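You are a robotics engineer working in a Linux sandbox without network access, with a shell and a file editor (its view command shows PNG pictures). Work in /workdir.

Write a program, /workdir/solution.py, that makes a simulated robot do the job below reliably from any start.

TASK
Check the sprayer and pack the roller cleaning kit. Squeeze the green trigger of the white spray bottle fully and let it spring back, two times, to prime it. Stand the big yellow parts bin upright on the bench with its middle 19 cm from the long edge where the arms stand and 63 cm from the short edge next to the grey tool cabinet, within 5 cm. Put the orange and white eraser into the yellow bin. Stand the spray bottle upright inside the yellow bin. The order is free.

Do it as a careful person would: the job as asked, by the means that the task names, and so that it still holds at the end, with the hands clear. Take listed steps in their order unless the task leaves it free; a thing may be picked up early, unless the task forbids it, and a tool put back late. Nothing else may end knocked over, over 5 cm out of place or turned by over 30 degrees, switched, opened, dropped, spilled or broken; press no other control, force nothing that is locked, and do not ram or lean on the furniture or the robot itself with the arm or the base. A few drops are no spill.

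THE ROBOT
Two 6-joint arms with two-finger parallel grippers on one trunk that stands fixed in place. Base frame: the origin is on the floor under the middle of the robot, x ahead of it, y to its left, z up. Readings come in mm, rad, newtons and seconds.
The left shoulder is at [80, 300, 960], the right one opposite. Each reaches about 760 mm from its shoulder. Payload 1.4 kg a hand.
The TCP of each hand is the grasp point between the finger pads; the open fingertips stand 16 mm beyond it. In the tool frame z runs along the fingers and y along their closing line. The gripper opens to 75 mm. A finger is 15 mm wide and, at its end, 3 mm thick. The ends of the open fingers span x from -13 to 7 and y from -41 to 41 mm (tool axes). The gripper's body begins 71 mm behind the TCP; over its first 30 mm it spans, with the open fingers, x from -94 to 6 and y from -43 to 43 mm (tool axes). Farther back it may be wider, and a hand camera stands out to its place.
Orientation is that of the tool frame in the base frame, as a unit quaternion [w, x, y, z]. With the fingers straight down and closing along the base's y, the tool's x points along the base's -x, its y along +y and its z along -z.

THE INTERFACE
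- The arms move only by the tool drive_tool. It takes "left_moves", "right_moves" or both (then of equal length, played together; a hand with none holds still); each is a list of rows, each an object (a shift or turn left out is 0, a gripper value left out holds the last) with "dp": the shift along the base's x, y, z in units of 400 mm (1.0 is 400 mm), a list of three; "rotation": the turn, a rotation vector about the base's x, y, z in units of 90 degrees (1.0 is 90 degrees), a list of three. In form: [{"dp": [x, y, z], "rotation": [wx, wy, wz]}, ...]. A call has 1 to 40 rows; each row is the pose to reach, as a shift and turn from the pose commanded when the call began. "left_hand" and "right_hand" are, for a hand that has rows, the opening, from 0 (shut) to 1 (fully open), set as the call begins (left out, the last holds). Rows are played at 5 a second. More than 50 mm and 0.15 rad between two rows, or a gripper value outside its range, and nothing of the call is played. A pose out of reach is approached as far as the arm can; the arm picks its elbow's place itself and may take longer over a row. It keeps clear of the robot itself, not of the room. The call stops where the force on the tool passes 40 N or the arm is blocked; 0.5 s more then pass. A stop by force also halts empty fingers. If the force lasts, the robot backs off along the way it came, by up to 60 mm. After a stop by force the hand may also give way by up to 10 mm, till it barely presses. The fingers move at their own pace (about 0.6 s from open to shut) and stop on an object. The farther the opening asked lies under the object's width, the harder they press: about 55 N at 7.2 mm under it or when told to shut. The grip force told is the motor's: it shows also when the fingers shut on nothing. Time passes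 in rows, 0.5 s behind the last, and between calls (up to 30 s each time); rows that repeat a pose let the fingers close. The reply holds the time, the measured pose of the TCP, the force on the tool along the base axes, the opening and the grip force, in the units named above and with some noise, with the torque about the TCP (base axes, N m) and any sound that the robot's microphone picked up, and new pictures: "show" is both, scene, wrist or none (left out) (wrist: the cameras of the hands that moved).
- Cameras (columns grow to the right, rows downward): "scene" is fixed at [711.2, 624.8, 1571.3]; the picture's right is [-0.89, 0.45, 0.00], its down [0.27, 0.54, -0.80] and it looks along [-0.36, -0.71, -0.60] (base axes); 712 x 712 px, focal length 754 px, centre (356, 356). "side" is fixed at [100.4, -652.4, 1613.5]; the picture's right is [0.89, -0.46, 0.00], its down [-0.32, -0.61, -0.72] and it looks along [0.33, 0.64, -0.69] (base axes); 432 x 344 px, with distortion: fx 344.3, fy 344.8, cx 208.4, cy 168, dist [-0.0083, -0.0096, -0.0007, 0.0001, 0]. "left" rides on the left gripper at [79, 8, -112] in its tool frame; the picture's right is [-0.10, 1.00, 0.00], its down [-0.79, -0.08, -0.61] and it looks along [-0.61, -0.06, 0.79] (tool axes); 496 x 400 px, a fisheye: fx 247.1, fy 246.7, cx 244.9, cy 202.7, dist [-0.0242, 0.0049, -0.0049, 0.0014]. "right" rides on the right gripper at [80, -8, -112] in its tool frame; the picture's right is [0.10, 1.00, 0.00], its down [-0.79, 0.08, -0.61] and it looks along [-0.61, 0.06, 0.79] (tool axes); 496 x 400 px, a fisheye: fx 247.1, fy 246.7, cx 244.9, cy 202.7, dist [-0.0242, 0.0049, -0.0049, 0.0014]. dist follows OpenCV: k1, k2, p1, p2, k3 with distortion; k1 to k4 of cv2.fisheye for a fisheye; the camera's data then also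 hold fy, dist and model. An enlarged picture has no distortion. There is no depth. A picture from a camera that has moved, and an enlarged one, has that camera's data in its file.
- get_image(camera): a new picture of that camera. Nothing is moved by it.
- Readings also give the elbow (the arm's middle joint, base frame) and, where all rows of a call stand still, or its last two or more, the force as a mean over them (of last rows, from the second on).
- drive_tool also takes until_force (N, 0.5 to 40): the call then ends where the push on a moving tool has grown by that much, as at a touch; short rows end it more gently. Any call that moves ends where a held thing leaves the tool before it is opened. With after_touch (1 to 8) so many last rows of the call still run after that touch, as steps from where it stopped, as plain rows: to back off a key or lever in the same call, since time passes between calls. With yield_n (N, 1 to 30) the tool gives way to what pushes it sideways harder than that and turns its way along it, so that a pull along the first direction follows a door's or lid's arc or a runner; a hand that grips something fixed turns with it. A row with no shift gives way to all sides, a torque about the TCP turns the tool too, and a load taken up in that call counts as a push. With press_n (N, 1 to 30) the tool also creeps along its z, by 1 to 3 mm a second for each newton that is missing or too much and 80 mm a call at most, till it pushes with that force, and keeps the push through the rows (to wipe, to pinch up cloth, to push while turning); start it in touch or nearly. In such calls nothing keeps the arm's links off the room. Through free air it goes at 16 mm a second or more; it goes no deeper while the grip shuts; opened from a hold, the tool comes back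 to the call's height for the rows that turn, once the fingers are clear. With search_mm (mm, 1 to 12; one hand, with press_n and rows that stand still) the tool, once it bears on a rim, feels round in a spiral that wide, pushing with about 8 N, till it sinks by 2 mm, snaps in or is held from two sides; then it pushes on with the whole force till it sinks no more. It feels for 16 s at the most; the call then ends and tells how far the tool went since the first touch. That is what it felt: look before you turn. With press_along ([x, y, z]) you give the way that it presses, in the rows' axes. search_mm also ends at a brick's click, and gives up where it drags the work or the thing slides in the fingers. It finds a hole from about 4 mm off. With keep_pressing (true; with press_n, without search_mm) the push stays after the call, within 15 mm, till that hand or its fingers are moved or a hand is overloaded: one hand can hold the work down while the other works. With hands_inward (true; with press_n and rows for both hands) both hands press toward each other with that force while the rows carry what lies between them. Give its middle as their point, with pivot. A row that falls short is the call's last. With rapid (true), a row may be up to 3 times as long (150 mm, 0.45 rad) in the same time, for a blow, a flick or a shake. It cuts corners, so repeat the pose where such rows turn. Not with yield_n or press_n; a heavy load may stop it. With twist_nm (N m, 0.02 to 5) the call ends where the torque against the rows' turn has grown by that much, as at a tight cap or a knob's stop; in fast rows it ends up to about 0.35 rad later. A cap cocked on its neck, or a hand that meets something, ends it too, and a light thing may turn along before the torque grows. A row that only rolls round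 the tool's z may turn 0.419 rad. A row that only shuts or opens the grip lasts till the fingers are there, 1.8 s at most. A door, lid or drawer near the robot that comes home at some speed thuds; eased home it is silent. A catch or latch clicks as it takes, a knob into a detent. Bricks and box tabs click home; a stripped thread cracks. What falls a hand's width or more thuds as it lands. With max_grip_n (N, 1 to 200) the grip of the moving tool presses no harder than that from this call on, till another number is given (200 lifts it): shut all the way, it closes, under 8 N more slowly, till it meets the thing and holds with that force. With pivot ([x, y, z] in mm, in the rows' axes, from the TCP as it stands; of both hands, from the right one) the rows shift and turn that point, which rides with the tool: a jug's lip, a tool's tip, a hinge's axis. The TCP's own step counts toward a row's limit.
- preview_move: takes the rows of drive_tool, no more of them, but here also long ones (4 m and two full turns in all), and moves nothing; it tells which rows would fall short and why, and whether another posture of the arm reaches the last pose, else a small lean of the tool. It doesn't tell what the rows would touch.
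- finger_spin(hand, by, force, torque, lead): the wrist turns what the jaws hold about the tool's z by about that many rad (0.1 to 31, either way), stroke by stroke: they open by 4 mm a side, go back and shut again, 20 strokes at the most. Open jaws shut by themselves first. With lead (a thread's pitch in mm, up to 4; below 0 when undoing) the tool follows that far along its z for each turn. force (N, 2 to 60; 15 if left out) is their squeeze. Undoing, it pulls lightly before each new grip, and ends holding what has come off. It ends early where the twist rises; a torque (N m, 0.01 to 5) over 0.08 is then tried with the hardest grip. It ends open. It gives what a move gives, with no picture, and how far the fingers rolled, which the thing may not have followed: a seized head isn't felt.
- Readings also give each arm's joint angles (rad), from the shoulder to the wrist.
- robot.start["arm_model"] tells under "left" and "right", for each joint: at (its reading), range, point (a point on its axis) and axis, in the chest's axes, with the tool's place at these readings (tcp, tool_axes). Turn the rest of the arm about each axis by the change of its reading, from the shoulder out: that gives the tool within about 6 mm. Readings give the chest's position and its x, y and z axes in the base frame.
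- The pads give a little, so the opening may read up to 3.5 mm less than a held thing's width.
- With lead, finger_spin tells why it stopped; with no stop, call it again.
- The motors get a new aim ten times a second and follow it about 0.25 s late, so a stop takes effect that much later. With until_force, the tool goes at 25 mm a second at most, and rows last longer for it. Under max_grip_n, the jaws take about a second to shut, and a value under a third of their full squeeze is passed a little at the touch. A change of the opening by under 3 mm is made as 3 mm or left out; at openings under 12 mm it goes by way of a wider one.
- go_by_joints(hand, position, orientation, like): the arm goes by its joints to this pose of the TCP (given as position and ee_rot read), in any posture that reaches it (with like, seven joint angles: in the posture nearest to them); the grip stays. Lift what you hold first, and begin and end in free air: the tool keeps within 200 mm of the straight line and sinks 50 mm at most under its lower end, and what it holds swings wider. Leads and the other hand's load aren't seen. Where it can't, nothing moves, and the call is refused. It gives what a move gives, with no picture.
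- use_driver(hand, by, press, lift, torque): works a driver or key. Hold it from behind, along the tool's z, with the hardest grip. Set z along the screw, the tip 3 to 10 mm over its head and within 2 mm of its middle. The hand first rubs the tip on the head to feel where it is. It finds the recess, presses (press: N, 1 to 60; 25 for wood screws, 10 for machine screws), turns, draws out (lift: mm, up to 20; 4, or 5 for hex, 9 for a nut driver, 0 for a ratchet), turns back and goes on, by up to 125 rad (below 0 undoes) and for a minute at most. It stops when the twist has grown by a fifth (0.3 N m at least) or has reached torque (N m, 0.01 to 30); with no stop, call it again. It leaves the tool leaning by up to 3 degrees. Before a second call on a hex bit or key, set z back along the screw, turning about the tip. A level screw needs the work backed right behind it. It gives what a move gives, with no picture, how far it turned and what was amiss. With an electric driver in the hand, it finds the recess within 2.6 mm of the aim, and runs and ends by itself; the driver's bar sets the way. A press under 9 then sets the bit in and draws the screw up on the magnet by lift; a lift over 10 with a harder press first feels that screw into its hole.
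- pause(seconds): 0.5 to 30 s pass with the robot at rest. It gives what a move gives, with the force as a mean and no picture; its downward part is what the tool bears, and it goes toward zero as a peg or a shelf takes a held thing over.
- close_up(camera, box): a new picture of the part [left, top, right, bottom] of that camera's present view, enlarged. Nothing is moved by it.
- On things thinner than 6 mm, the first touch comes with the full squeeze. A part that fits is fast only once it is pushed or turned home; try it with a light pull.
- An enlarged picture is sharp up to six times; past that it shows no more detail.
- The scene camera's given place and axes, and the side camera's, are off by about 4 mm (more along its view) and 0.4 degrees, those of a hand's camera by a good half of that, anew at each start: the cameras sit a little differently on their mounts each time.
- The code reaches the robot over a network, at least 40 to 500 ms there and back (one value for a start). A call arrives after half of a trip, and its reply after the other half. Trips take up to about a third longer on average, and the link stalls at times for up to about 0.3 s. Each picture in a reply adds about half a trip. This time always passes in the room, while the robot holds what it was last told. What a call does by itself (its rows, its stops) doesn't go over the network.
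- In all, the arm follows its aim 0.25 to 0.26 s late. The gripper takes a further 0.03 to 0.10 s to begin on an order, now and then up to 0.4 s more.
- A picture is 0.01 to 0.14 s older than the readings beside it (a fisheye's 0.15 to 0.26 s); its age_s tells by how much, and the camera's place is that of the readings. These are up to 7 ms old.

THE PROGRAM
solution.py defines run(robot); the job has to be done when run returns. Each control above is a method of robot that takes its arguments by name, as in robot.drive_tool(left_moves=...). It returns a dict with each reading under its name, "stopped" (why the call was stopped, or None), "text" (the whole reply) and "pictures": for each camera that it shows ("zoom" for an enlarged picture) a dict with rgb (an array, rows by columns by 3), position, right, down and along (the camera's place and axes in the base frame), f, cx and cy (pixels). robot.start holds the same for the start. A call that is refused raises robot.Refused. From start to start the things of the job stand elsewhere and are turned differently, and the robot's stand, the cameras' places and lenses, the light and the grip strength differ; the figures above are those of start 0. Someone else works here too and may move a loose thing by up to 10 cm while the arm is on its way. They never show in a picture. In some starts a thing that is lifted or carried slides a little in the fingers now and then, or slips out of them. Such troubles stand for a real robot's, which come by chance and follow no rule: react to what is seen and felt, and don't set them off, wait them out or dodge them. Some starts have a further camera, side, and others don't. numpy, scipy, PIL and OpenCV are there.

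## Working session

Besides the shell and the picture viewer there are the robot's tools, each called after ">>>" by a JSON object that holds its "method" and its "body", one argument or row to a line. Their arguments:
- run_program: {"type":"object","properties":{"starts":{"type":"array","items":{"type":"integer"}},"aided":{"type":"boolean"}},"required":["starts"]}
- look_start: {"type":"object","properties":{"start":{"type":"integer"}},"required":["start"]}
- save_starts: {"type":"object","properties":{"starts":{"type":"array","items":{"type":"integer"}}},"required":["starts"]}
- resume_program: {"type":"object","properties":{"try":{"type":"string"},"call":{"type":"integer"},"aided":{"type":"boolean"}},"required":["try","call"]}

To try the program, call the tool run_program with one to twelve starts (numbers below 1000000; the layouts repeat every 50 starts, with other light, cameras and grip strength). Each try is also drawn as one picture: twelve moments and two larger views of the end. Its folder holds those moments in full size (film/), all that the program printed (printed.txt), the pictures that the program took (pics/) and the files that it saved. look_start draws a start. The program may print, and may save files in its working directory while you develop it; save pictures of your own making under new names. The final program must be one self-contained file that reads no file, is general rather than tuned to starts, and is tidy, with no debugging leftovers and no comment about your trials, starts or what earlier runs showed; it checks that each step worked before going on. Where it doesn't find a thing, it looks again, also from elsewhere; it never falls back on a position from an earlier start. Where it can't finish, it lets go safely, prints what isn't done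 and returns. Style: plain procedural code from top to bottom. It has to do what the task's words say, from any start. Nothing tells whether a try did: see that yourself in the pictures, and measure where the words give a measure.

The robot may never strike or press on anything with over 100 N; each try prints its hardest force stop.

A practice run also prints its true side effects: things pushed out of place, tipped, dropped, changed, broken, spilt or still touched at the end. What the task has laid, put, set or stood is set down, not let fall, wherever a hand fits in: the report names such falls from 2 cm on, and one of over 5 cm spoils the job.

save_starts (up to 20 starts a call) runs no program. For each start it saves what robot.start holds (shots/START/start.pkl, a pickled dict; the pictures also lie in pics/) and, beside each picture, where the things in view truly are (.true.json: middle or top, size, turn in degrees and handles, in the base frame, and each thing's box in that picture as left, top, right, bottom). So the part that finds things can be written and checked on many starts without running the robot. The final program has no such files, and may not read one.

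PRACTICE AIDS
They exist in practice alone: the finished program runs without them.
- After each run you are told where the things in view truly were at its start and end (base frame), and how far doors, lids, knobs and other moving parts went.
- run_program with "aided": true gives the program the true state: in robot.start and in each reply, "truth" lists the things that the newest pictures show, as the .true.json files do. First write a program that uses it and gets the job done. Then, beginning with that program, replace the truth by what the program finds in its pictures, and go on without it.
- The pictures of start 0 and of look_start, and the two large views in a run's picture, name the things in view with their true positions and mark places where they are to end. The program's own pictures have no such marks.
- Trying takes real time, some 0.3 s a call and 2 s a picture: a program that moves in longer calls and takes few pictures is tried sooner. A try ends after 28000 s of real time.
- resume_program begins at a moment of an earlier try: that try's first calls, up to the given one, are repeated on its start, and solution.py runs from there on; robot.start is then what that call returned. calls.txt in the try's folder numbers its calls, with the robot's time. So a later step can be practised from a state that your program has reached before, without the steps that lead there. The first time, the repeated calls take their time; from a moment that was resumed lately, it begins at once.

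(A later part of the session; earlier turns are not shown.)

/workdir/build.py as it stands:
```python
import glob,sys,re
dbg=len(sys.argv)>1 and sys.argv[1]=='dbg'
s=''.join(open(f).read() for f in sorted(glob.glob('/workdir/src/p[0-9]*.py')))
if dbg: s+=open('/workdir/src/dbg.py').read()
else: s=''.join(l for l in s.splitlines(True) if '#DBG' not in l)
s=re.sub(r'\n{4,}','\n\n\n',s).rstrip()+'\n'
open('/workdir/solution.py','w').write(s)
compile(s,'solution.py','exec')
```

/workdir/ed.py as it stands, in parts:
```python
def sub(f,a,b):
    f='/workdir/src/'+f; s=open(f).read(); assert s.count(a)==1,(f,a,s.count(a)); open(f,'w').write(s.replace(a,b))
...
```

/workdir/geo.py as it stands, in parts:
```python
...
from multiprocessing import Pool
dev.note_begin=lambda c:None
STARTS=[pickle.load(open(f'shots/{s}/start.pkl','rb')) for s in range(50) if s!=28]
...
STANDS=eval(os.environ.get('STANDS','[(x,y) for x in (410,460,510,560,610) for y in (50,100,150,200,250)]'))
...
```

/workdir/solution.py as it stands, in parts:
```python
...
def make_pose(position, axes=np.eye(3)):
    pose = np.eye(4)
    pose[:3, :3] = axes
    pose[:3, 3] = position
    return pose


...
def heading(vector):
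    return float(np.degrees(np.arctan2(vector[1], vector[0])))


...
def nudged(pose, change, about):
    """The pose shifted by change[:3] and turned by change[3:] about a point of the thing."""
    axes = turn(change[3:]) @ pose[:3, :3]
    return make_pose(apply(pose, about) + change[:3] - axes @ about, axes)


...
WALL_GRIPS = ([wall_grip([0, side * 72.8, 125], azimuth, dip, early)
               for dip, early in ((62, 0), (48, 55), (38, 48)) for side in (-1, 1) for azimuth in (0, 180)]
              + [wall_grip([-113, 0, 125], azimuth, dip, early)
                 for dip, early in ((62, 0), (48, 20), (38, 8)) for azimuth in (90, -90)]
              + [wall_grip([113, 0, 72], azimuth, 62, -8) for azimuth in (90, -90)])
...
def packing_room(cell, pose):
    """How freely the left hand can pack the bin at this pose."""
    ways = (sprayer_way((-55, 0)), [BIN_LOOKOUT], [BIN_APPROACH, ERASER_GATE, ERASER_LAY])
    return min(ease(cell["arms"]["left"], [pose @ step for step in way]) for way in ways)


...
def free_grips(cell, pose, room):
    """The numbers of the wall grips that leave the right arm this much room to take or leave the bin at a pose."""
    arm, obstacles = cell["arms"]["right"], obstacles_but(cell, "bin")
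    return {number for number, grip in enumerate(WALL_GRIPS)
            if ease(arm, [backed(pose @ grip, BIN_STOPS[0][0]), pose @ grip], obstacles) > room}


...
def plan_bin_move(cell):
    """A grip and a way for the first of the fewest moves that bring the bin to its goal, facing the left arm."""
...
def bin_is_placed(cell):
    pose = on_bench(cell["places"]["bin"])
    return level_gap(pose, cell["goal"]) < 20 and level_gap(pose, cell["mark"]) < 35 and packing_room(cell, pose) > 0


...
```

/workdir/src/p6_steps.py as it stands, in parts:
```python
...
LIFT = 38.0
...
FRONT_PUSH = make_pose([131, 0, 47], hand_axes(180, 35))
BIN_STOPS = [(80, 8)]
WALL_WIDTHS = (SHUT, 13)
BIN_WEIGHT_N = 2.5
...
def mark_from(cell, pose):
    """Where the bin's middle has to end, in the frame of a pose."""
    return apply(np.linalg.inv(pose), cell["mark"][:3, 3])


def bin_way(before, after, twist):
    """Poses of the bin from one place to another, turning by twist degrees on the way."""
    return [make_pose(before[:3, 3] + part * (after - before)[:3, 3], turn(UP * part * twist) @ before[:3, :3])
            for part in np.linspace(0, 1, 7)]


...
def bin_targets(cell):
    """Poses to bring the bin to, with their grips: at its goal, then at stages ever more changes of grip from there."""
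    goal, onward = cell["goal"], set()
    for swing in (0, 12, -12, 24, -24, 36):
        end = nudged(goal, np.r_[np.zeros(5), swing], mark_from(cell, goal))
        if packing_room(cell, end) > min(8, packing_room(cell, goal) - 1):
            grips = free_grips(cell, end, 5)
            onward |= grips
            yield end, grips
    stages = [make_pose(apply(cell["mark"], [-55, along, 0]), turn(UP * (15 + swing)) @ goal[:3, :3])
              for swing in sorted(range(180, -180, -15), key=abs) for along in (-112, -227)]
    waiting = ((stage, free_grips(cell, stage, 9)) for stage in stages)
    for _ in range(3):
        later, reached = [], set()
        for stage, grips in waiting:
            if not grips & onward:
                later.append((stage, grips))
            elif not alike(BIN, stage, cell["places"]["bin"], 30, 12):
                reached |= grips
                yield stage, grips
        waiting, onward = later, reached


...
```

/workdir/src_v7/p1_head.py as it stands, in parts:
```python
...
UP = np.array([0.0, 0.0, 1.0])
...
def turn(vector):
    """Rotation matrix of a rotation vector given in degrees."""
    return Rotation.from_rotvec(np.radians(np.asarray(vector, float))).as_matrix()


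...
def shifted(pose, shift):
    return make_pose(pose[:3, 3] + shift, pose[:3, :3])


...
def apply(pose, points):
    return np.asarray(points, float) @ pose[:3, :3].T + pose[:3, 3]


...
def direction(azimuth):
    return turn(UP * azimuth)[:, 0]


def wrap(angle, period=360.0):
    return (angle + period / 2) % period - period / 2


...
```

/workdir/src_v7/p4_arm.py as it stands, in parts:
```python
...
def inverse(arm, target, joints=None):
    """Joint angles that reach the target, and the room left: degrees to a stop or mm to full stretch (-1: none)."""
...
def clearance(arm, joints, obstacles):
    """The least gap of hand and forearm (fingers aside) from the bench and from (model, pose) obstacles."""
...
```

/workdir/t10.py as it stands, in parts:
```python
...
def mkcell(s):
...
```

```bash
cd /workdir; md5sum solution.py final_v2.py; diff <(cat src_v7/p*.py) <(cat src/p*.py) | grep -c '^[<>]'; cat > t67.py <<'E'
from t10 import *
import dev,sys
for s in map(int,sys.argv[1:]):
    cell=mkcell(s); cell['mark']=make_pose([*cell['true'],860]); cell['sprayer packed']=False
    cell['places'].pop('sprayer')
    g=cell['goal']; print(s,'goal',g[:2,3],heading(g[:3,0]),'mark',cell['true'],'room',packing_room(cell,g))
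    for swing in (0,12,-12,24,-24,36):
        e=nudged(g,np.r_[np.zeros(5),swing],mark_from(cell,g)); print('  swing',swing,e[:2,3],round(packing_room(cell,e)),free_grips(cell,e,5))
    for k in range(5):
        if bin_is_placed(cell): print('placed'); break
        gr,way=plan_bin_move(cell); cell['places']['bin']=way[-1]
        print('  move g',[i for i,x in enumerate(WALL_GRIPS) if x is gr],way[-1][:2,3],round(heading(way[-1][:3,0])))
E
OMP_NUM_THREADS=1 python3 t67.py 20 40 43
```

```text
086854f1e42a4be2727d43f6ff492a63  solution.py
086854f1e42a4be2727d43f6ff492a63  final_v2.py
73
20 goal [649.9  38.9] 156.13166998669266 mark [670.  30.] room 25.09624553179526
  swing 0 [649.9  38.9] 25 set()
  swing 12 [648.5  34.5] 20 {11}
  swing -12 [652.2  42.9] 20 set()
  swing 24 [648.   29.9] 6 {11, 7}
  swing -24 [655.2  46.3] 6 set()
  swing 36 [648.5  25.4] -1 {11, 7}
  move g [6] [615. -82.] 66
  move g [15] [ 615. -197.] 111
  move g [17] [615. -82.] 126
  move g [17] [ 615. -197.] 111
  move g [17] [615. -82.] 126
40 goal [649.9  38.9] 156.12729302264643 mark [670.  30.] room 25.115475220672693
  swing 0 [649.9  38.9] 25 set()
  swing 12 [648.5  34.5] 20 {11}
  swing -12 [652.2  42.9] 20 set()
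  swing 24 [648.  30.] 6 {11, 7}
  swing -24 [655.2  46.3] 6 set()
  swing 36 [648.5  25.4] -1 {11, 7}
  move g [6] [615. -82.] 66
  move g [15] [ 615. -197.] 111
  move g [17] [615. -82.] 126
  move g [17] [ 615. -197.] 111
  move g [17] [615. -82.] 126
43 goal [613.6 -35.8] 148.75391912261253 mark [670. -70.] room 22.464371124077502
  swing 0 [613.6 -35.8] 22 {11}
  swing 12 [607.7 -48.2] 16 {19, 11, 7}
  swing -12 [621.9 -24.8] 16 set()
  swing 24 [604.5 -61.7] -1 {19, 9, 11, 7}
  swing -24 [632.4 -15.8] -1 {17}
  swing 36 [604.2 -75.5] -1 {9, 11, 5, 7}
  move g [6] [ 615. -182.] 59
  move g [17] [ 615. -182.] 119
  move g [19] [607.7 -48.2] 161
placed
```

```bash
cd /workdir; cat > t68.py <<'E'
from t10 import *
cell=mkcell(20); cell['mark']=make_pose([*cell['true'],860]); cell['places'].pop('sprayer'); g=cell['goal']; arm=cell['arms']['right']
end=nudged(g,np.r_[np.zeros(5),12],mark_from(cell,g))
for x,y,a in((615,-82,126),(615,-197,111),(615,-82,66)):
    b=make_pose([x,y,860],turn(UP*a)); print(x,y,a,free_grips(cell,b,3),free_grips(cell,b,9))
    way=bin_way(b,end,wrap(heading(end[:3,0])-a)); G=WALL_GRIPS[11]
    print('  ',[round(inverse(arm,shifted(p@G,LIFT*UP))[1]) for p in way],[round(clearance(arm,inverse(arm,shifted(p@G,LIFT*UP))[0],[])) for p in way])
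G=WALL_GRIPS[11]; print(G[:3,3],G[:3,2])
for off in (0,10,20,30,40,50):
  print(off,[(sw,sorted(free_grips(cell,e,5)),round(packing_room(cell,e))) for sw in(0,12,24) for e in [make_pose(np.r_[cell['true'],860]+(22+off)*direction(156+sw),turn(UP*(156+sw)))]])
E
OMP_NUM_THREADS=1 python3 t68.py
```

```text
615 -82 126 {17} {17}
   [-1, -1, -1, 1, 9, 14, 15] [129, 125, 127, 130, 130, 130, 130]
615 -197 111 {17, 19, 15} {17, 19, 15}
   [-1, -1, -1, 10, 17, 18, 15] [134, 134, 134, 130, 130, 130, 130]
615 -82 66 {17, 10, 6, 15} {17, 10, 6, 15}
   [-1, -1, -1, -1, -1, -1, 15] [116, 125, 134, 125, 113, 122, 130]
[ 60.6  72.8 109.9] [-0.8  0.  -0.6]
0 [(0, [], 25), (12, [11], 20), (24, [7, 11], 6)]
10 [(0, [], 32), (12, [11], 30), (24, [7, 11], 14)]
20 [(0, [], 32), (12, [7, 11], 35), (24, [7, 11], 23)]
30 [(0, [], 32), (12, [7, 11], 34), (24, [7, 11], 30)]
40 [(0, [], 32), (12, [7, 11], 32), (24, [7, 11], 35)]
50 [(0, [], 32), (12, [7, 11], 31), (24, [7, 11], 33)]
```

```bash
cd /workdir; cat > /tmp/e2.py <<'E'
import sys; sys.path.insert(0,'/workdir')
from ed import *
f='p6_steps.py'
sub(f,'''    stages = [make_pose(apply(cell["mark"], [-55, along, 0]), turn(UP * (15 + swing)) @ goal[:3, :3])
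              for swing in sorted(range(180, -180, -15), key=abs) for along in (-112, -227)]''',
'''    stages = [make_pose(spot, turn(UP * (15 + swing)) @ goal[:3, :3])
              for swing in sorted(range(180, -180, -15), key=abs) for spot in apply(cell["mark"], BIN_STAGES)]''')
sub(f,'''BIN_STOPS = [(80, 8)]
''','''BIN_STAGES = [(-55, -112, 0), (-55, -227, 0), (-75, -105, 0), (-75, -220, 0)]  # from the mark, to change grip at
BIN_STOPS = [(80, 8)]
''')
E
python3 /tmp/e2.py
time OMP_NUM_THREADS=1 python3 t67.py 20 40 43 46 | grep -v swing; sed -i 's/^dev.note_begin=lambda c:None/dev.note_begin=lambda c:None; dev.TRIES=2/' geo.py; time OMP_NUM_THREADS=1 timeout 520 python3 geo.py 0 50
```

```text
20 goal [649.9  38.9] 156.13166998669266 mark [670.  30.] room 25.09624553179526
  move g [10] [595. -75.] 81
  move g [17] [ 595. -190.] 126
  move g [19] [595. -75.] 171
  move g [11] [648.5  34.5] 168
placed
40 goal [649.9  38.9] 156.12729302264643 mark [670.  30.] room 25.115475220672693
  move g [10] [595. -75.] 81
  move g [17] [ 595. -190.] 126
  move g [19] [595. -75.] 171
  move g [11] [648.5  34.5] 168
placed
43 goal [613.6 -35.8] 148.75391912261253 mark [670. -70.] room 22.464371124077502
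  move g [10] [ 595. -175.] 74
  move g [17] [ 615. -182.] 119
  move g [19] [607.7 -48.2] 161
placed
46 goal [465.5 -66. ] 137.92797232509525 mark [470. -70.] room 28.010376646963625
  move g [15] [465.5 -66. ] 138
placed
miss max by stand {(410, 50): 11, (410, 100): 14, (410, 150): 12, (410, 200): 7, (410, 250): 20, (460, 50): 10, (460, 100): 4, (460, 150): 16, (460, 200): 11, (460, 250): 10, (510, 50): 10, (510, 100): 19, (510, 150): 13, (510, 200): 5, (510, 250): 7, (560, 50): 8, (560, 100): 16, (560, 150): 24, (560, 200): 11, (560, 250): 7, (610, 50): 16, (610, 100): 7, (610, 150): 13, (610, 200): 6, (610, 250): 23}
bin grips [ 0 18 23  3  5  1] sprayer grips [ 0  0  1 49] eraser grips [ 0 50] 
get_ready. hand-bin n<12: 10/50 med 35: 2@6(460,100) 9@47(610,150) 10@29(410,250)
get_ready. hand-sprayer n<12: 1/50 med 67: 9@3(410,200)
lay_eraser.carry hand-sprayer n<12: 1/50 med 126: 7@18(560,200)
move_bin.reach_for hand-bin n<12: 34/50 med 11: 5@18(560,200) 6@12(510,150) 6@31(460,100)
move_bin.take slack n<12: 1/50 med 191: 0@18(560,200)
park_sprayer.take sprayer-eraser n<12: 1/49 med 77: 5@36(510,100)
slide_bin. hand-bin n<12: 15/15 med 7: 6@20(610,50) 6@45(610,50) 7@21(610,100)
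slide_bin.reach_for hand-bin n<12: 15/15 med 7: 7@46(610,100) 7@35(510,50) 7@21(610,100)
slide_bin.withdraw hand-bin n<12: 15/15 med 10: 9@23(610,200) 9@16(560,100) 9@41(560,100)
take_eraser.take slack n<12: 1/50 med 302: 9@22(610,150)
real	0m49.178s
user	0m49.064s
sys	0m0.095s

real	2m0.438s
user	3m56.910s
sys	0m0.210s
```

```bash
cd /workdir; python3 build.py dbg; cp -r src src_v8; (OMP_NUM_THREADS=1 STANDS='[(610,250),(610,200),(610,150),(560,250),(560,200),(610,300),(410,150),(410,250)]' nohup python3 geo.py 100 196 > geo_far.txt 2>&1 &) ; echo started
```

```text
started
```

>>> {"method": "run_program", "body": {
  "starts": [43,46,93,96],
  "aided": true
}}

```text
start 43: the program ran to its end; ended at 365 s after 235 calls; force stops 0; side effects: none; picture: runs/033_start43/film.png
truly, at the start (base frame, mm): cleaner spray trigger middle [614.0, 247.0, 1085.0], turned to -0.0 degrees (shut 0.0, open 20.0); parts bin middle [597.0, -242.0, 922.0], turned 88.0 degrees; workbench front strip top [610.0, 150.0, 860.0], turned -90.0 degrees; eraser middle [539.0, 292.0, 866.0], turned -60.0 degrees; cleaner spray middle [630.0, 280.0, 995.0], turned 65.0 degrees; light test card middle [785.0, 480.0, 860.0], its own corners [[758.0, 523.0, 860.0], [764.0, 433.0, 860.0], [812.0, 437.0, 860.0], [806.0, 527.0, 860.0]], 100% lying open
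truly, at the end (base frame, mm): cleaner spray trigger middle [685.0, -85.0, 1089.0], turned to -0.0 degrees (shut 0.0, open 20.0); parts bin middle [679.0, -85.0, 923.0], turned -122.0 degrees; workbench front strip top [610.0, 150.0, 860.0], turned -90.0 degrees; eraser middle [626.0, -51.0, 870.0], turned -32.0 degrees; cleaner spray middle [716.0, -106.0, 999.0], turned -34.0 degrees
truly, parts that move: cleaner spray trigger turns from 0 (shut) to 20 (open) degrees: -0 at the start, -0 to 20 on the way, -0 at the end; yellow disc left tip turns from 0 (shut) to 50 (open) degrees: -0 at the start, -0 to -0 on the way, -0 at the end; yellow disc right tip turns from 0 (shut) to 50 (open) degrees: -0 at the start, -0 to -0 on the way, -0 at the end; yellow disc right wing turns from 0 (shut) to 50 (open) degrees: -0 at the start, -0 to -0 on the way, -0 at the end; yellow disc left wing turns from 0 (shut) to 50 (open) degrees: -0 at the start, -0 to -0 on the way, -0 at the end; left anvil wheel turns from 0 (shut) to 360 (open) degrees: -0 at the start, -0 to -0 on the way, -0 at the end; plain shaft turns from 0 (shut) to 360 (open) degrees: -0 at the start, -0 to -0 on the way, -0 at the end; grooved roller turns from 0 (shut) to 360 (open) degrees: -0 at the start, -0 to -0 on the way, -0 at the end
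Trouble: the bin is not where it was seen.
Done: the sprayer is primed and stands, with the eraser, in the bin at its place.

start 46: the program ran to its end; ended at 233 s after 151 calls; force stops 0; side effects: none; picture: runs/033_start46/film.png
truly, at the start (base frame, mm): cleaner spray trigger middle [531.0, 197.0, 1085.0], turned to -0.0 degrees (shut 0.0, open 20.0); parts bin middle [452.0, -301.0, 922.0], turned 179.0 degrees; workbench front strip top [410.0, 150.0, 860.0], turned -90.0 degrees; eraser middle [305.0, 158.0, 866.0], turned -4.0 degrees; cleaner spray middle [533.0, 234.0, 995.0], turned 87.0 degrees; small hex key middle [591.0, -231.0, 861.0], turned -75.0 degrees; blue disc right wing middle [595.0, -201.0, 861.0], turned to -0.0 degrees (shut 0.0, open 50.0); blue disc right tip middle [619.0, -210.0, 861.0], turned to -0.0 degrees (shut 0.0, open 50.0); blue scoring disc middle [601.0, -168.0, 861.0], turned -50.0 degrees; tommy bar middle [645.0, -320.0, 863.0], turned 8.0 degrees; blue disc left tip middle [639.0, -194.0, 861.0], turned to -0.0 degrees (shut 0.0, open 50.0); blue disc left wing middle [635.0, -169.0, 861.0], turned to -0.0 degrees (shut 0.0, open 50.0); light test card middle [585.0, 480.0, 860.0], its own corners [[558.0, 523.0, 860.0], [564.0, 433.0, 860.0], [612.0, 437.0, 860.0], [606.0, 527.0, 860.0]], 100% lying open; paint brush middle [685.0, -550.0, 868.0], turned 82.0 degrees; medium test card middle [585.0, 590.0, 860.0], its own corners [[566.0, 637.0, 860.0], [556.0, 548.0, 860.0], [604.0, 543.0, 860.0], [614.0, 632.0, 860.0]], 100% lying open; rag middle [825.0, -315.0, 862.0], its own corners [[806.0, -275.0, 863.0], [735.0, -415.0, 861.0], [860.0, -351.0, 863.0], [906.0, -212.0, 862.0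]], 83% lying open
truly, at the end (base frame, mm): cleaner spray trigger middle [521.0, -120.0, 1089.0], turned to -0.0 degrees (shut 0.0, open 20.0); parts bin middle [468.0, -61.0, 922.0], turned -137.0 degrees; workbench front strip top [410.0, 150.0, 860.0], turned -90.0 degrees; eraser middle [428.0, -17.0, 870.0], turned -46.0 degrees; cleaner spray middle [497.0, -92.0, 999.0], turned 130.0 degrees; small hex key middle [591.0, -231.0, 861.0], turned -75.0 degrees; blue disc right wing middle [595.0, -201.0, 861.0], turned to -0.0 degrees (shut 0.0, open 50.0); blue scoring disc middle [601.0, -168.0, 861.0], turned -50.0 degrees; blue disc right tip middle [619.0, -210.0, 861.0], turned to -0.0 degrees (shut 0.0, open 50.0); blue disc left tip middle [639.0, -194.0, 861.0], turned to -0.0 degrees (shut 0.0, open 50.0); yellow disc left tip middle [580.0, -434.0, 861.0], turned to -0.0 degrees (shut 0.0, open 50.0); yellow disc left wing middle [576.0, -459.0, 861.0], turned to -0.0 degrees (shut 0.0, open 50.0); tommy bar middle [645.0, -320.0, 863.0], turned 8.0 degrees; yellow disc right tip middle [605.0, -425.0, 861.0], turned to -0.0 degrees (shut 0.0, open 50.0)
truly, parts that move: cleaner spray trigger turns from 0 (shut) to 20 (open) degrees: -0 at the start, -0 to 20 on the way, -0 at the end; blue disc right wing turns from 0 (shut) to 50 (open) degrees: -0 at the start, -0 to -0 on the way, -0 at the end; blue disc right tip turns from 0 (shut) to 50 (open) degrees: -0 at the start, -0 to -0 on the way, -0 at the end; blue disc left tip turns from 0 (shut) to 50 (open) degrees: -0 at the start, -0 to -0 on the way, -0 at the end; blue disc left wing turns from 0 (shut) to 50 (open) degrees: -0 at the start, -0 to -0 on the way, -0 at the end; left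 anvil wheel turns from 0 (shut) to 360 (open) degrees: -0 at the start, -0 to -0 on the way, -0 at the end; plain shaft turns from 0 (shut) to 360 (open) degrees: -0 at the start, -0 to -0 on the way, -0 at the end; grooved roller turns from 0 (shut) to 360 (open) degrees: -0 at the start, -0 to -0 on the way, -0 at the end
Done: the sprayer is primed and stands, with the eraser, in the bin at its place.

start 93: the program ran to its end; ended at 345 s after 208 calls; force stops 0; side effects: none; picture: runs/033_start93/film.png
truly, at the start (base frame, mm): cleaner spray trigger middle [614.0, 247.0, 1085.0], turned to -0.0 degrees (shut 0.0, open 20.0); parts bin middle [597.0, -242.0, 922.0], turned 88.0 degrees; workbench front strip top [610.0, 150.0, 860.0], turned -90.0 degrees; eraser middle [539.0, 292.0, 866.0], turned -60.0 degrees; cleaner spray middle [630.0, 280.0, 995.0], turned 65.0 degrees; light test card middle [785.0, 480.0, 860.0], its own corners [[758.0, 523.0, 860.0], [764.0, 433.0, 860.0], [812.0, 437.0, 860.0], [806.0, 527.0, 860.0]], 100% lying open
truly, at the end (base frame, mm): cleaner spray trigger middle [660.0, -113.0, 1089.0], turned to -0.0 degrees (shut 0.0, open 20.0); parts bin middle [660.0, -94.0, 923.0], turned -111.0 degrees; workbench front strip top [610.0, 150.0, 860.0], turned -90.0 degrees; eraser middle [599.0, -71.0, 870.0], turned -21.0 degrees; cleaner spray middle [695.0, -124.0, 999.0], turned -19.0 degrees
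truly, parts that move: cleaner spray trigger turns from 0 (shut) to 20 (open) degrees: -0 at the start, -0 to 20 on the way, -0 at the end; yellow disc left wing turns from 0 (shut) to 50 (open) degrees: -0 at the start, -0 to -0 on the way, -0 at the end; yellow disc left tip turns from 0 (shut) to 50 (open) degrees: -0 at the start, -0 to -0 on the way, -0 at the end; yellow disc right tip turns from 0 (shut) to 50 (open) degrees: -0 at the start, -0 to -0 on the way, -0 at the end; left anvil wheel turns from 0 (shut) to 360 (open) degrees: -0 at the start, -0 to -0 on the way, -0 at the end; plain shaft turns from 0 (shut) to 360 (open) degrees: -0 at the start, -0 to -0 on the way, -0 at the end; grooved roller turns from 0 (shut) to 360 (open) degrees: -0 at the start, -0 to -0 on the way, -0 at the end; roller sleeve slides from 0 (shut) to 55 (open) mm: 0 at the start, 0 to 0 on the way, 0 at the end
Done: the sprayer is primed and stands, with the eraser, in the bin at its place.

start 96: the program ran to its end; ended at 230 s after 149 calls; force stops 0; side effects: none; picture: runs/033_start96/film.png
truly, at the start (base frame, mm): cleaner spray trigger middle [531.0, 197.0, 1085.0], turned to -0.0 degrees (shut 0.0, open 20.0); parts bin middle [453.0, -301.0, 922.0], turned 179.0 degrees; workbench front strip top [410.0, 150.0, 860.0], turned -90.0 degrees; eraser middle [305.0, 158.0, 866.0], turned -4.0 degrees; cleaner spray middle [533.0, 234.0, 995.0], turned 87.0 degrees; small hex key middle [591.0, -231.0, 861.0], turned -75.0 degrees; blue disc right wing middle [595.0, -201.0, 861.0], turned to -0.0 degrees (shut 0.0, open 50.0); yellow disc left tip middle [580.0, -434.0, 861.0], turned to -0.0 degrees (shut 0.0, open 50.0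); yellow disc left wing middle [576.0, -459.0, 861.0], turned to -0.0 degrees (shut 0.0, open 50.0); blue disc right tip middle [619.0, -210.0, 861.0], turned to -0.0 degrees (shut 0.0, open 50.0); yellow disc right tip middle [605.0, -425.0, 861.0], turned to -0.0 degrees (shut 0.0, open 50.0); blue scoring disc middle [601.0, -168.0, 861.0], turned -50.0 degrees; tommy bar middle [645.0, -320.0, 863.0], turned 8.0 degrees; blue disc left tip middle [639.0, -194.0, 861.0], turned to -0.0 degrees (shut 0.0, open 50.0); yellow disc right wing middle [624.0, -441.0, 861.0], turned to -0.0 degrees (shut 0.0, open 50.0); yellow scoring disc middle [607.0, -470.0, 861.0], turned 110.0 degrees
truly, at the end (base frame, mm): cleaner spray trigger middle [509.0, -142.0, 1089.0], turned to -0.0 degrees (shut 0.0, open 20.0); parts bin middle [473.0, -67.0, 922.0], turned -137.0 degrees; workbench front strip top [410.0, 150.0, 860.0], turned -90.0 degrees; eraser middle [432.0, -25.0, 870.0], turned -47.0 degrees; cleaner spray middle [484.0, -115.0, 999.0], turned 132.0 degrees; small hex key middle [591.0, -231.0, 861.0], turned -75.0 degrees; blue disc right wing middle [595.0, -201.0, 861.0], turned to -0.0 degrees (shut 0.0, open 50.0); blue scoring disc middle [601.0, -168.0, 861.0], turned -50.0 degrees; blue disc right tip middle [619.0, -210.0, 861.0], turned to -0.0 degrees (shut 0.0, open 50.0); blue disc left wing middle [635.0, -169.0, 861.0], turned to -0.0 degrees (shut 0.0, open 50.0); blue disc left tip middle [639.0, -194.0, 861.0], turned to -0.0 degrees (shut 0.0, open 50.0); yellow disc left tip middle [580.0, -434.0, 861.0], turned to -0.0 degrees (shut 0.0, open 50.0); yellow disc left wing middle [576.0, -459.0, 861.0], turned to -0.0 degrees (shut 0.0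, open 50.0); tommy bar middle [645.0, -320.0, 863.0], turned 8.0 degrees; yellow disc right tip middle [605.0, -425.0, 861.0], turned to -0.0 degrees (shut 0.0, open 50.0)
truly, parts that move: cleaner spray trigger turns from 0 (shut) to 20 (open) degrees: -0 at the start, -0 to 20 on the way, -0 at the end; blue disc right wing turns from 0 (shut) to 50 (open) degrees: -0 at the start, -0 to -0 on the way, -0 at the end; yellow disc left tip turns from 0 (shut) to 50 (open) degrees: -0 at the start, -0 to -0 on the way, -0 at the end; yellow disc left wing turns from 0 (shut) to 50 (open) degrees: -0 at the start, -0 to -0 on the way, -0 at the end; blue disc right tip turns from 0 (shut) to 50 (open) degrees: -0 at the start, -0 to -0 on the way, -0 at the end; yellow disc right tip turns from 0 (shut) to 50 (open) degrees: -0 at the start, -0 to -0 on the way, -0 at the end; blue disc left tip turns from 0 (shut) to 50 (open) degrees: -0 at the start, -0 to -0 on the way, -0 at the end; yellow disc right wing turns from 0 (shut) to 50 (open) degrees: -0 at the start, -0 to -0 on the way, -0 at the end
Done: the sprayer is primed and stands, with the eraser, in the bin at its place.
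```

```bash
cd /workdir; for s in 43 93; do echo "== $s"; grep -n "TROUBLE\|short edge\|nearer\|bin plan\|slid" runs/033_start$s/dbg.txt | cut -c1-200; tail -24 runs/033_start$s/dbg.txt | cut -c1-190; done; grep -B6 -A3 TROUBLE runs/033_start43/dbg.txt | cut -c1-190; cat geo_far.txt
```

```text
== 43
14:short edge: bin score 0.9817415730337079 [-14.1  -6.2 -14.5] (array([ 557.8, -713.7,  860. ]), array([ 1., -0.,  0.]), np.int64(24))
15:nearer 78 [674.1 -83.3 860. ]
16:short edge [ 584.8 -714.5  860. ] GOAL [607.9 -42.  860. ]
92:bin plan [6] [ 620.5 -196.   860. ] -2.5963794449559887 58.018858998381205
115:bin plan [17] [ 620.5 -196.   860. ] 56.903748131366434 118.0188589983812
119:TROUBLE the bin is not where it was seen
123:bin plan [17] [ 620.5 -196.   860. ] 56.68788283270087 118.0188589983812
148:bin plan [17] [ 601.8 -304.2  860. ] 116.64490358366592 118.0188589983812
170:bin plan [11] [607.9 -42.  860. ] 118.29668396740809 148.0188589983812
267:slid [ 59.4 -35.1   0. ] of [ 58.9 -46.5   0. ]
    t330 l [ 645.  -70. 1087.] err [-0.6 -1.1 29.5] [-1.6 -2.5  0. ] lead [-5.  5. 84.] F [ 3. -3. -2.] op 32.6  
    t333 l [ 644.  -70. 1083.] err [-0.1 -0.2 -3.7] [-0.   0.3 -0.1] lead [0. 0. 4.] F [-4.  3. -1.] op 32.6  
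  #66 REST [-0.7 -1.3  6.8] T [649, -70] y-34.0 t3 z863.0
    t334 l [ 644.  -70. 1083.] err [-0.2 -0.3 -0.2] [0. 0. 0.] lead [0. 0. 0.] F [-2.  2. -0.] op 32.6  
    t336 l [ 644.  -70. 1083.]  lead [0. 0. 0.] F [-3.  2.  0.] op 67.7  
  #67 left sprayer [660.9 -67.2 875.1] y146 lean [-1.6 -0.8] s 0.84 T [656, -65] y-34.0 t1 z863.0
    t339 l [ 583.  -17. 1074.] err [ 1.7 -3.3 -7.4] [0.9 0.7 0.3] lead [-2.  3.  7.] F [ 4. -3.  1.] op 67.7  
    t342 l [ 284.  219. 1070.] err [ 1.8 -3.7 -0.2] [-0.2 -0.5 -0.4] lead [-2.  4.  0.] F [ 0. -1.  1.] op 67.7  
  #69 scene sprayer [653.2 -66.4 860. ] y146 lean [-0. -0.] s 0.88 T [656, -68] y-34.0 t0 z864.0
  #70 right bin [617.8 -49.7 867.6] y148 lean [-1.4  3.4] s 0.88 T [619, -47] y-122.0 t0 z860.0
    t346 l [456.  49. 960.] err [2.9 0.5 6.7] [-0.2 -0.4  0.4] lead [-3. -1. -7.] F [0. 1. 2.] op 67.7  
    t348 l [456.  49. 959.]  lead [-3. -1. -6.] F [1. 0. 1.] op 74.6  
  #71 left bin [614.9 -55.6 866.8] y146 lean [-1.6 -2. ] s 0.80 T [619, -47] y-122.0 t0 z860.0
  home_in 8 off [ 3.1  2.2 -5.5] [-0.5  0.2  2.6]
    t351 l [505.  19. 914.] err [-1.7  1.6 -0.1] [-0.2  0.7 -0.1] lead [ 2. -2.  0.] F [-7.  4. -0.] op 74.6  
    t356 l [553. -18. 902.] err [-10.1   9.2 -11.3] [2.3 3.  0. ] lead [10. -9. 11.] F [-7.  6. -0.] op 74.6  
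    t358 l [563. -27. 914.] err [-0.4  0.6  0.8] [-0.   0.3  0.2] lead [ 11. -10.  11.] F [-6.  5.  1.] op 74.6  
    t360 l [502.  13. 962.] err [ 0.7  0.2 -4.4] [0.2 0.4 0.1] lead [-1. -0.  4.] F [ 3. -2. -1.] op 74.6  
    t363 l [ 283.  222. 1071.] err [ 0.9 -0.9  1.4] [ 0.1 -0.1 -0.2] lead [-1.  1. -1.] F [ 0. -1. -0.] op 74.6  
  #72 right bin [678.3 -89.8 867.2] y149 lean [-1.1  2.2] s 0.84 T [679, -85] y-122.0 t0 z860.0
slid [ 59.4 -35.1   0. ] of [ 58.9 -46.5   0. ]
  #74 scene sprayer [ 713.3 -104.4  860. ] y145 lean [-0. -0.] s 0.86 T [716, -106] y-34.0 t0 z864.0
  #75 right bin [678.1 -90.  867.4] y149 lean [-1.   2.1] s 0.83 T [679, -85] y-122.0 t0 z860.0
  #76 look bin T [679, -85] y-122.0 t0 z860.0 sprayer T [716, -106] y-34.0 t0 z864.0 eraser T [626, -51] y-32.0 t0 z864.0
== 93
14:short edge: bin score 0.9792099792099792 [  0.8  -9.7 -18.6] (array([ 545.8, -714.2,  860. ]), array([ 1., -0.,  0.]), np.int64(23))
15:nearer 74 [670.8 -84.2 860. ]
16:short edge [ 585.7 -714.4  860. ] GOAL [608.2 -44.8 860. ]
90:bin plan [6] [ 616.  -196.3  860. ] -1.913765593251465 57.83697236267688
113:bin plan [17] [ 616.  -196.3  860. ] 57.15280016992298 117.83697236267687
137:bin plan [19] [601.3 -58.7 860. ] 116.69240926529737 159.83697236267687
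236:slid [ 62.5 -23.6   0. ] of [ 71.  -22.6   0. ]
    t313 l [ 550.  -74. 1078.] err [ 2.7 -0.2 -7.3] [ 0.8  0.7 -0. ] lead [-3.  0.  7.] F [ 4. -3.  0.] op 68.3  
    t317 l [ 285.  221. 1072.] err [ 3.3 -0.9  1.8] [ 0.4 -0.5 -0.1] lead [-3.  1. -2.] F [ 1. -2.  1.] op 68.3  
  #63 scene sprayer [629.3 -98.6 859.9] y162 lean [ 0.1 -0. ] s 0.88 T [632, -100] y-18.0 t0 z864.0
  #64 right bin [598.6 -73.1 865.5] y159 lean [-1.3  2.8] s 0.85 T [596, -69] y-112.0 t0 z860.0
    t322 l [422.  -2. 959.] err [0.1 1.5 6. ] [-0.  -0.3 -0. ] lead [-0. -1. -6.] F [-0.  1.  1.] op 68.3  
    t324 l [422.  -2. 959.]  lead [-0. -1. -6.] F [-1.  1.  1.] op 75.0  
  #65 left bin [592.4 -78.5 869.5] y157 lean [-0.5 -1.6] s 0.79 T [596, -69] y-112.0 t0 z860.0
  home_in 8 off [  2.6  -3.7 -10.2] [-1.   0.5  1.3]
    t325 l [414.  -3. 955.] err [ 2.4 -2.1 -7.3] [-0.1  0.5 -0.3] lead [-2.  1.  2.] F [ 2. -3.  1.] op 75.0  
  #66 left bin [592.5 -78.1 869.7] y158 lean [-0.9 -1.7] s 0.77 T [596, -69] y-112.0 t0 z860.0
  home_in 8 off [-4.4 -0.8 -6.9] [-1.  -0.7 -0.1]
    t327 l [410.  -3. 961.] err [-0.4  0.2 -1.8] [ 0.3 -0.  -0.2] lead [-2.  0.  3.] F [ 2. -1. -1.] op 75.0  
  #67 left bin [592.5 -77.2 870. ] y158 lean [-0.9 -1.9] s 0.78 T [596, -69] y-112.0 t0 z860.0
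  home_in 8 off [-1.9 -1.1 -1.1] [-0.6 -0.  -0.5]
    t330 l [467. -27. 917.] err [-3.6  1.8  0.4] [0.1 0.1 0.3] lead [ 4. -2. -0.] F [-3.  3.  1.] op 75.0  
    t335 l [524. -46. 907.] err [-14.3   3.3 -10.2] [ 2.   2.7 -0.9] lead [14. -3. 10.] F [-8.  4. -0.] op 75.0  
    t337 l [538. -49. 918.] err [-0.3 -0.2  0.3] [ 0.2  0.6 -0.4] lead [15. -3. 10.] F [-8.  5. -1.] op 75.0  
    t339 l [472. -25. 967.] err [ 3.  -0.9 -3. ] [ 0.2 -0.1  0. ] lead [-3.  1.  3.] F [ 4. -5. -0.] op 75.0  
    t342 l [ 285.  222. 1072.] err [ 3.  -0.7  1.9] [ 0.2 -0.6 -0. ] lead [-3.  1. -2.] F [ 1. -3.  2.] op 75.0  
  #68 right bin [660.7 -98.  865.5] y159 lean [-1.5  2.7] s 0.84 T [660, -94] y-111.0 t0 z860.0
slid [ 62.5 -23.6   0. ] of [ 71.  -22.6   0. ]
  #70 scene sprayer [ 691.7 -123.6  859.9] y161 lean [ 0.1 -0.1] s 0.89 T [695, -124] y-19.0 t0 z864.0
  #71 right bin [660.1 -98.4 866.1] y159 lean [-1.4  2.7] s 0.83 T [660, -94] y-111.0 t0 z860.0
  #72 look bin T [660, -94] y-111.0 t0 z860.0 sprayer T [695, -124] y-19.0 t0 z864.0 eraser T [599, -71] y-21.0 t0 z864.0
  #36 right bin [ 617.1 -200.3  864.3] y57 lean [-1.3  3.7] s 0.97 T [616, -198] y147.0 t0 z860.0
    t149 r [ 290. -236. 1071.] err [2.7 2.4 0.6] [ 0.2 -0.4  0.4] lead [-3. -2. -1.] F [2. 0. 4.] op 39.8  
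bin plan [17] [ 620.5 -196.   860. ] 56.903748131366434 118.0188589983812
    t154 r [ 482. -250. 1020.] err [-3.9 -0.7  0.6] [0.1 0.3 0.2] lead [ 4.  1. -1.] F [-2. -2.  0.] op 39.8  
    t155 r [ 482. -250. 1020.]  lead [ 4.  1. -1.] F [-3. -2. -1.] op 49.6  
  #37 right bin [ 648.1 -138.2  867.8] y57 lean [-0.6  3.1] s 0.98 T [650, -139] y147.0 t0 z860.0
TROUBLE the bin is not where it was seen
    t156 l [565. 231. 914.] err [ 0.1 -0.  -3.1] [ 0.1  0.5 -0.1] lead [-0.  0.  5.] F [ 5. -1.  1.] op 21.1  
    t159 r [ 291. -238. 1071.] err [4.4 0.9 1.4] [ 0.  -0.3 -0.2] lead [-4. -1. -1.] F [3. 1. 1.] op 49.6  
  #38 scene bin [ 650.3 -143.   860. ] y57 lean [0. 0.] s 0.98 T [650, -139] y147.0 t0 z860.0
101 (610, 300) b(577,-126,-177) s(646,317,155) e(535,375,-10) ['Not done: stand the bin at its place, put the eraser into th', 'Trouble: the bin could not be stood at its place.']
109 (610, 300) b(584,-100,-86) s(599,336,-72) e(514,291,131) ['Not done: stand the bin at its place, put the eraser into th', 'Trouble: the bin could not be stood at its place.']
117 (610, 300) b(577,-100,-91) s(655,338,-109) e(563,234,-159) ['Not done: stand the bin at its place, put the eraser into th', 'Trouble: the bin could not be stood at its place.']
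125 (610, 300) b(594,-126,1) s(589,465,80) e(520,299,24) ['Not done: stand the bin at its place, put the eraser into th', 'Trouble: no way was found to move the bin.']
133 (610, 300) b(604,-220,91) s(599,475,55) e(530,306,90) ['Not done: stand the bin at its place, put the eraser into th', 'Trouble: no way was found to move the bin.']
141 (610, 300) b(622,-243,-93) s(666,310,-151) e(502,350,155) ['Not done: stand the bin at its place, put the eraser into th', 'Trouble: the bin could not be stood at its place.']
149 (610, 300) b(590,-160,2) s(576,382,87) e(638,217,-112) ['Not done: stand the bin at its place, put the eraser into th', 'Trouble: the bin could not be stood at its place.']
157 (610, 300) b(567,-124,90) s(633,269,127) e(615,448,107) ['Not done: stand the bin at its place, put the eraser into th', 'Trouble: the bin could not be stood at its place.']
165 (610, 300) b(573,-98,-179) s(598,472,-178) e(505,398,76) ['Not done: stand the bin at its place, put the eraser into th', 'Trouble: the bin could not be stood at its place.']
173 (610, 300) b(558,-207,-86) s(657,340,130) e(512,344,107) ['Not done: stand the bin at its place, put the eraser into th', 'Trouble: no way was found to move the bin.']
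181 (610, 300) b(583,-132,-0) s(582,408,-9) e(632,197,83) ['Not done: stand the bin at its place, put the eraser into th', 'Trouble: no way was found to move the bin.']
189 (610, 300) b(580,-219,87) s(573,265,-171) e(547,390,-156) ['Not done: stand the bin at its place, put the eraser into th', 'Trouble: no way was found to move the bin.']
miss max by stand {(410, 150): 25, (410, 250): 21, (560, 200): 15, (560, 250): 13, (610, 150): 13, (610, 200): 17, (610, 250): 23, (610, 300): 312}
bin grips [ 5 19 31 23  8  3  0  0  0  0  7] sprayer grips [ 0  0 14 81  1] eraser grips [ 0 96] 
free_hand.set_down hand-sprayer n<12: 3/12 med 61: -0@141(610,300) -0@125(610,300) 5@149(610,300)
free_hand.withdraw hand-sprayer n<12: 3/12 med 64: 1@141(610,300) 3@125(610,300) 5@149(610,300)
get_ready. hand-bin n<12: 3/96 med 47: 7@102(410,150) 12@158(410,150) 12@150(410,150)
get_ready. hand-sprayer n<12: 2/96 med 76: 8@137(610,200) 12@110(410,150)
lay_eraser.carry hand-sprayer n<12: 1/84 med 91: 7@100(560,200)
lay_eraser.home_in eraser-bin n<12: 1/84 med 17: 12@183(410,250)
move_bin.carry slack n<12: 1/91 med 98: -1@141(610,300)
move_bin.home_in slack n<12: 1/24 med 228: 12@116(560,200)
move_bin.reach_for hand-bin n<12: 74/91 med 11: 5@167(410,250) 6@166(410,150) 6@159(410,250)
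move_bin.take slack n<12: 2/91 med 187: -3@141(610,300) 5@164(560,200)
pack_sprayer.set_down sprayer-eraser n<12: 1/84 med 14: 12@183(410,250)
park_sprayer.take sprayer-eraser n<12: 1/93 med 84: 7@135(410,250)
park_sprayer.travel hand-sprayer n<12: 1/93 med 52: -0@166(410,150)
park_sprayer.travel slack n<12: 1/93 med 164: 12@127(410,250)
slide_bin. hand-bin n<12: 25/25 med 7: 7@146(610,150) 7@106(610,150) 7@130(610,150)
slide_bin.reach_for hand-bin n<12: 25/25 med 7: 7@129(610,200) 7@137(610,200) 7@162(610,150)
slide_bin.withdraw hand-bin n<12: 25/25 med 10: 9@193(610,200) 9@137(610,200) 9@113(610,200)
```

View /workdir/runs/033_start93/film.png

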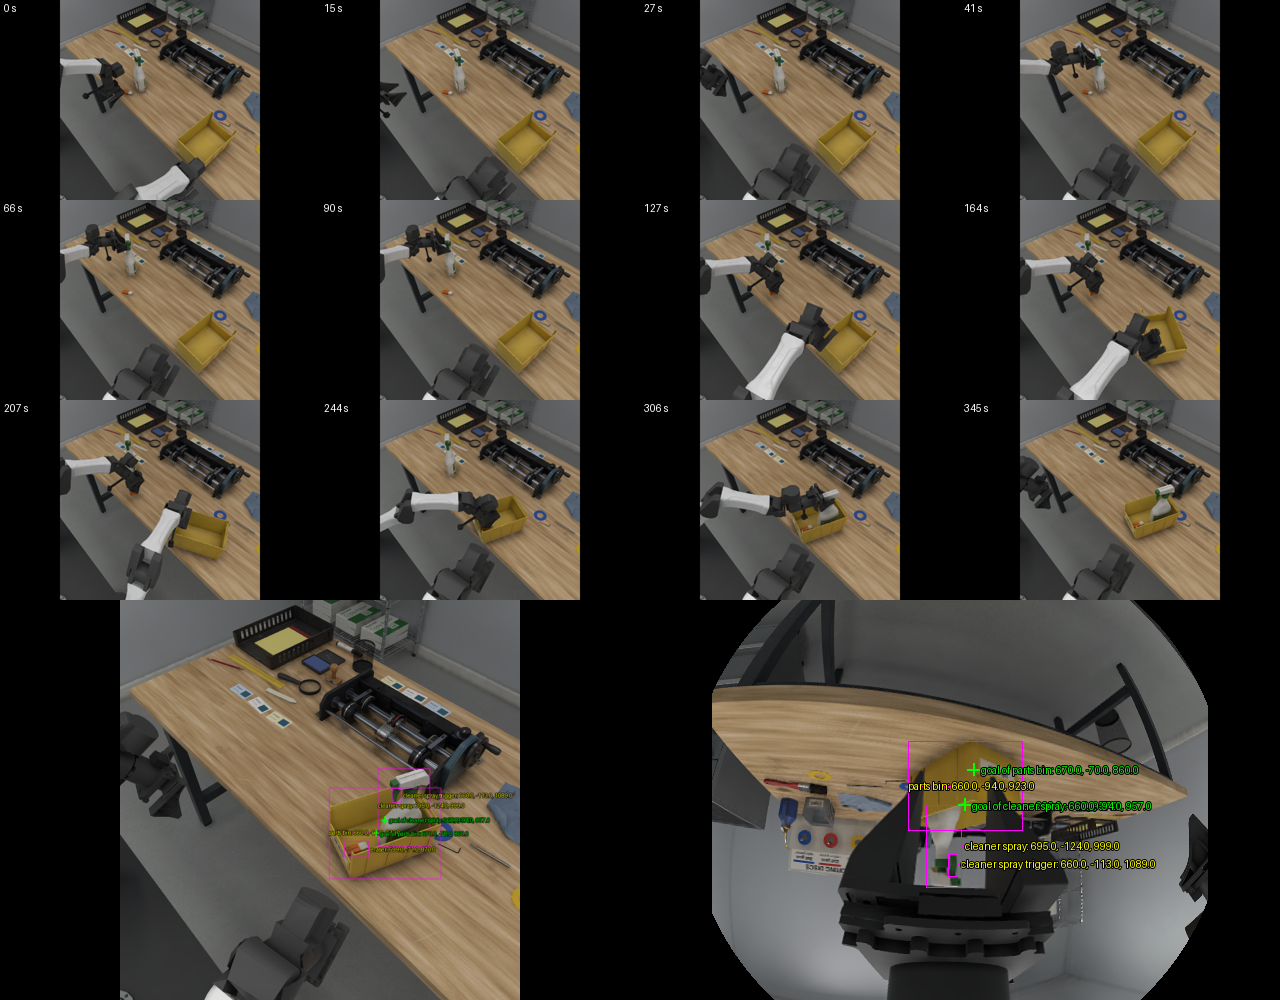

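```bash
cd /workdir && cat build.py && diff -r src src_v8 && python3 build.py && wc solution.py && awk 'length>120' solution.py | head; grep -n -i -E "DBG|note\(|truth|open\(|imwrite|start [0-9]|trial" solution.py | head; python3 -m pyflakes solution.py 2>&1 | head
```

```text
import glob,sys,re
dbg=len(sys.argv)>1 and sys.argv[1]=='dbg'
s=''.join(open(f).read() for f in sorted(glob.glob('/workdir/src/p[0-9]*.py')))
if dbg: s+=open('/workdir/src/dbg.py').read()
else: s=''.join(l for l in s.splitlines(True) if '#DBG' not in l)
s=re.sub(r'\n{4,}','\n\n\n',s).rstrip()+'\n'
open('/workdir/solution.py','w').write(s)
compile(s,'solution.py','exec')
 1626  9557 75826 solution.py
python3.13: No module named pyflakes
```

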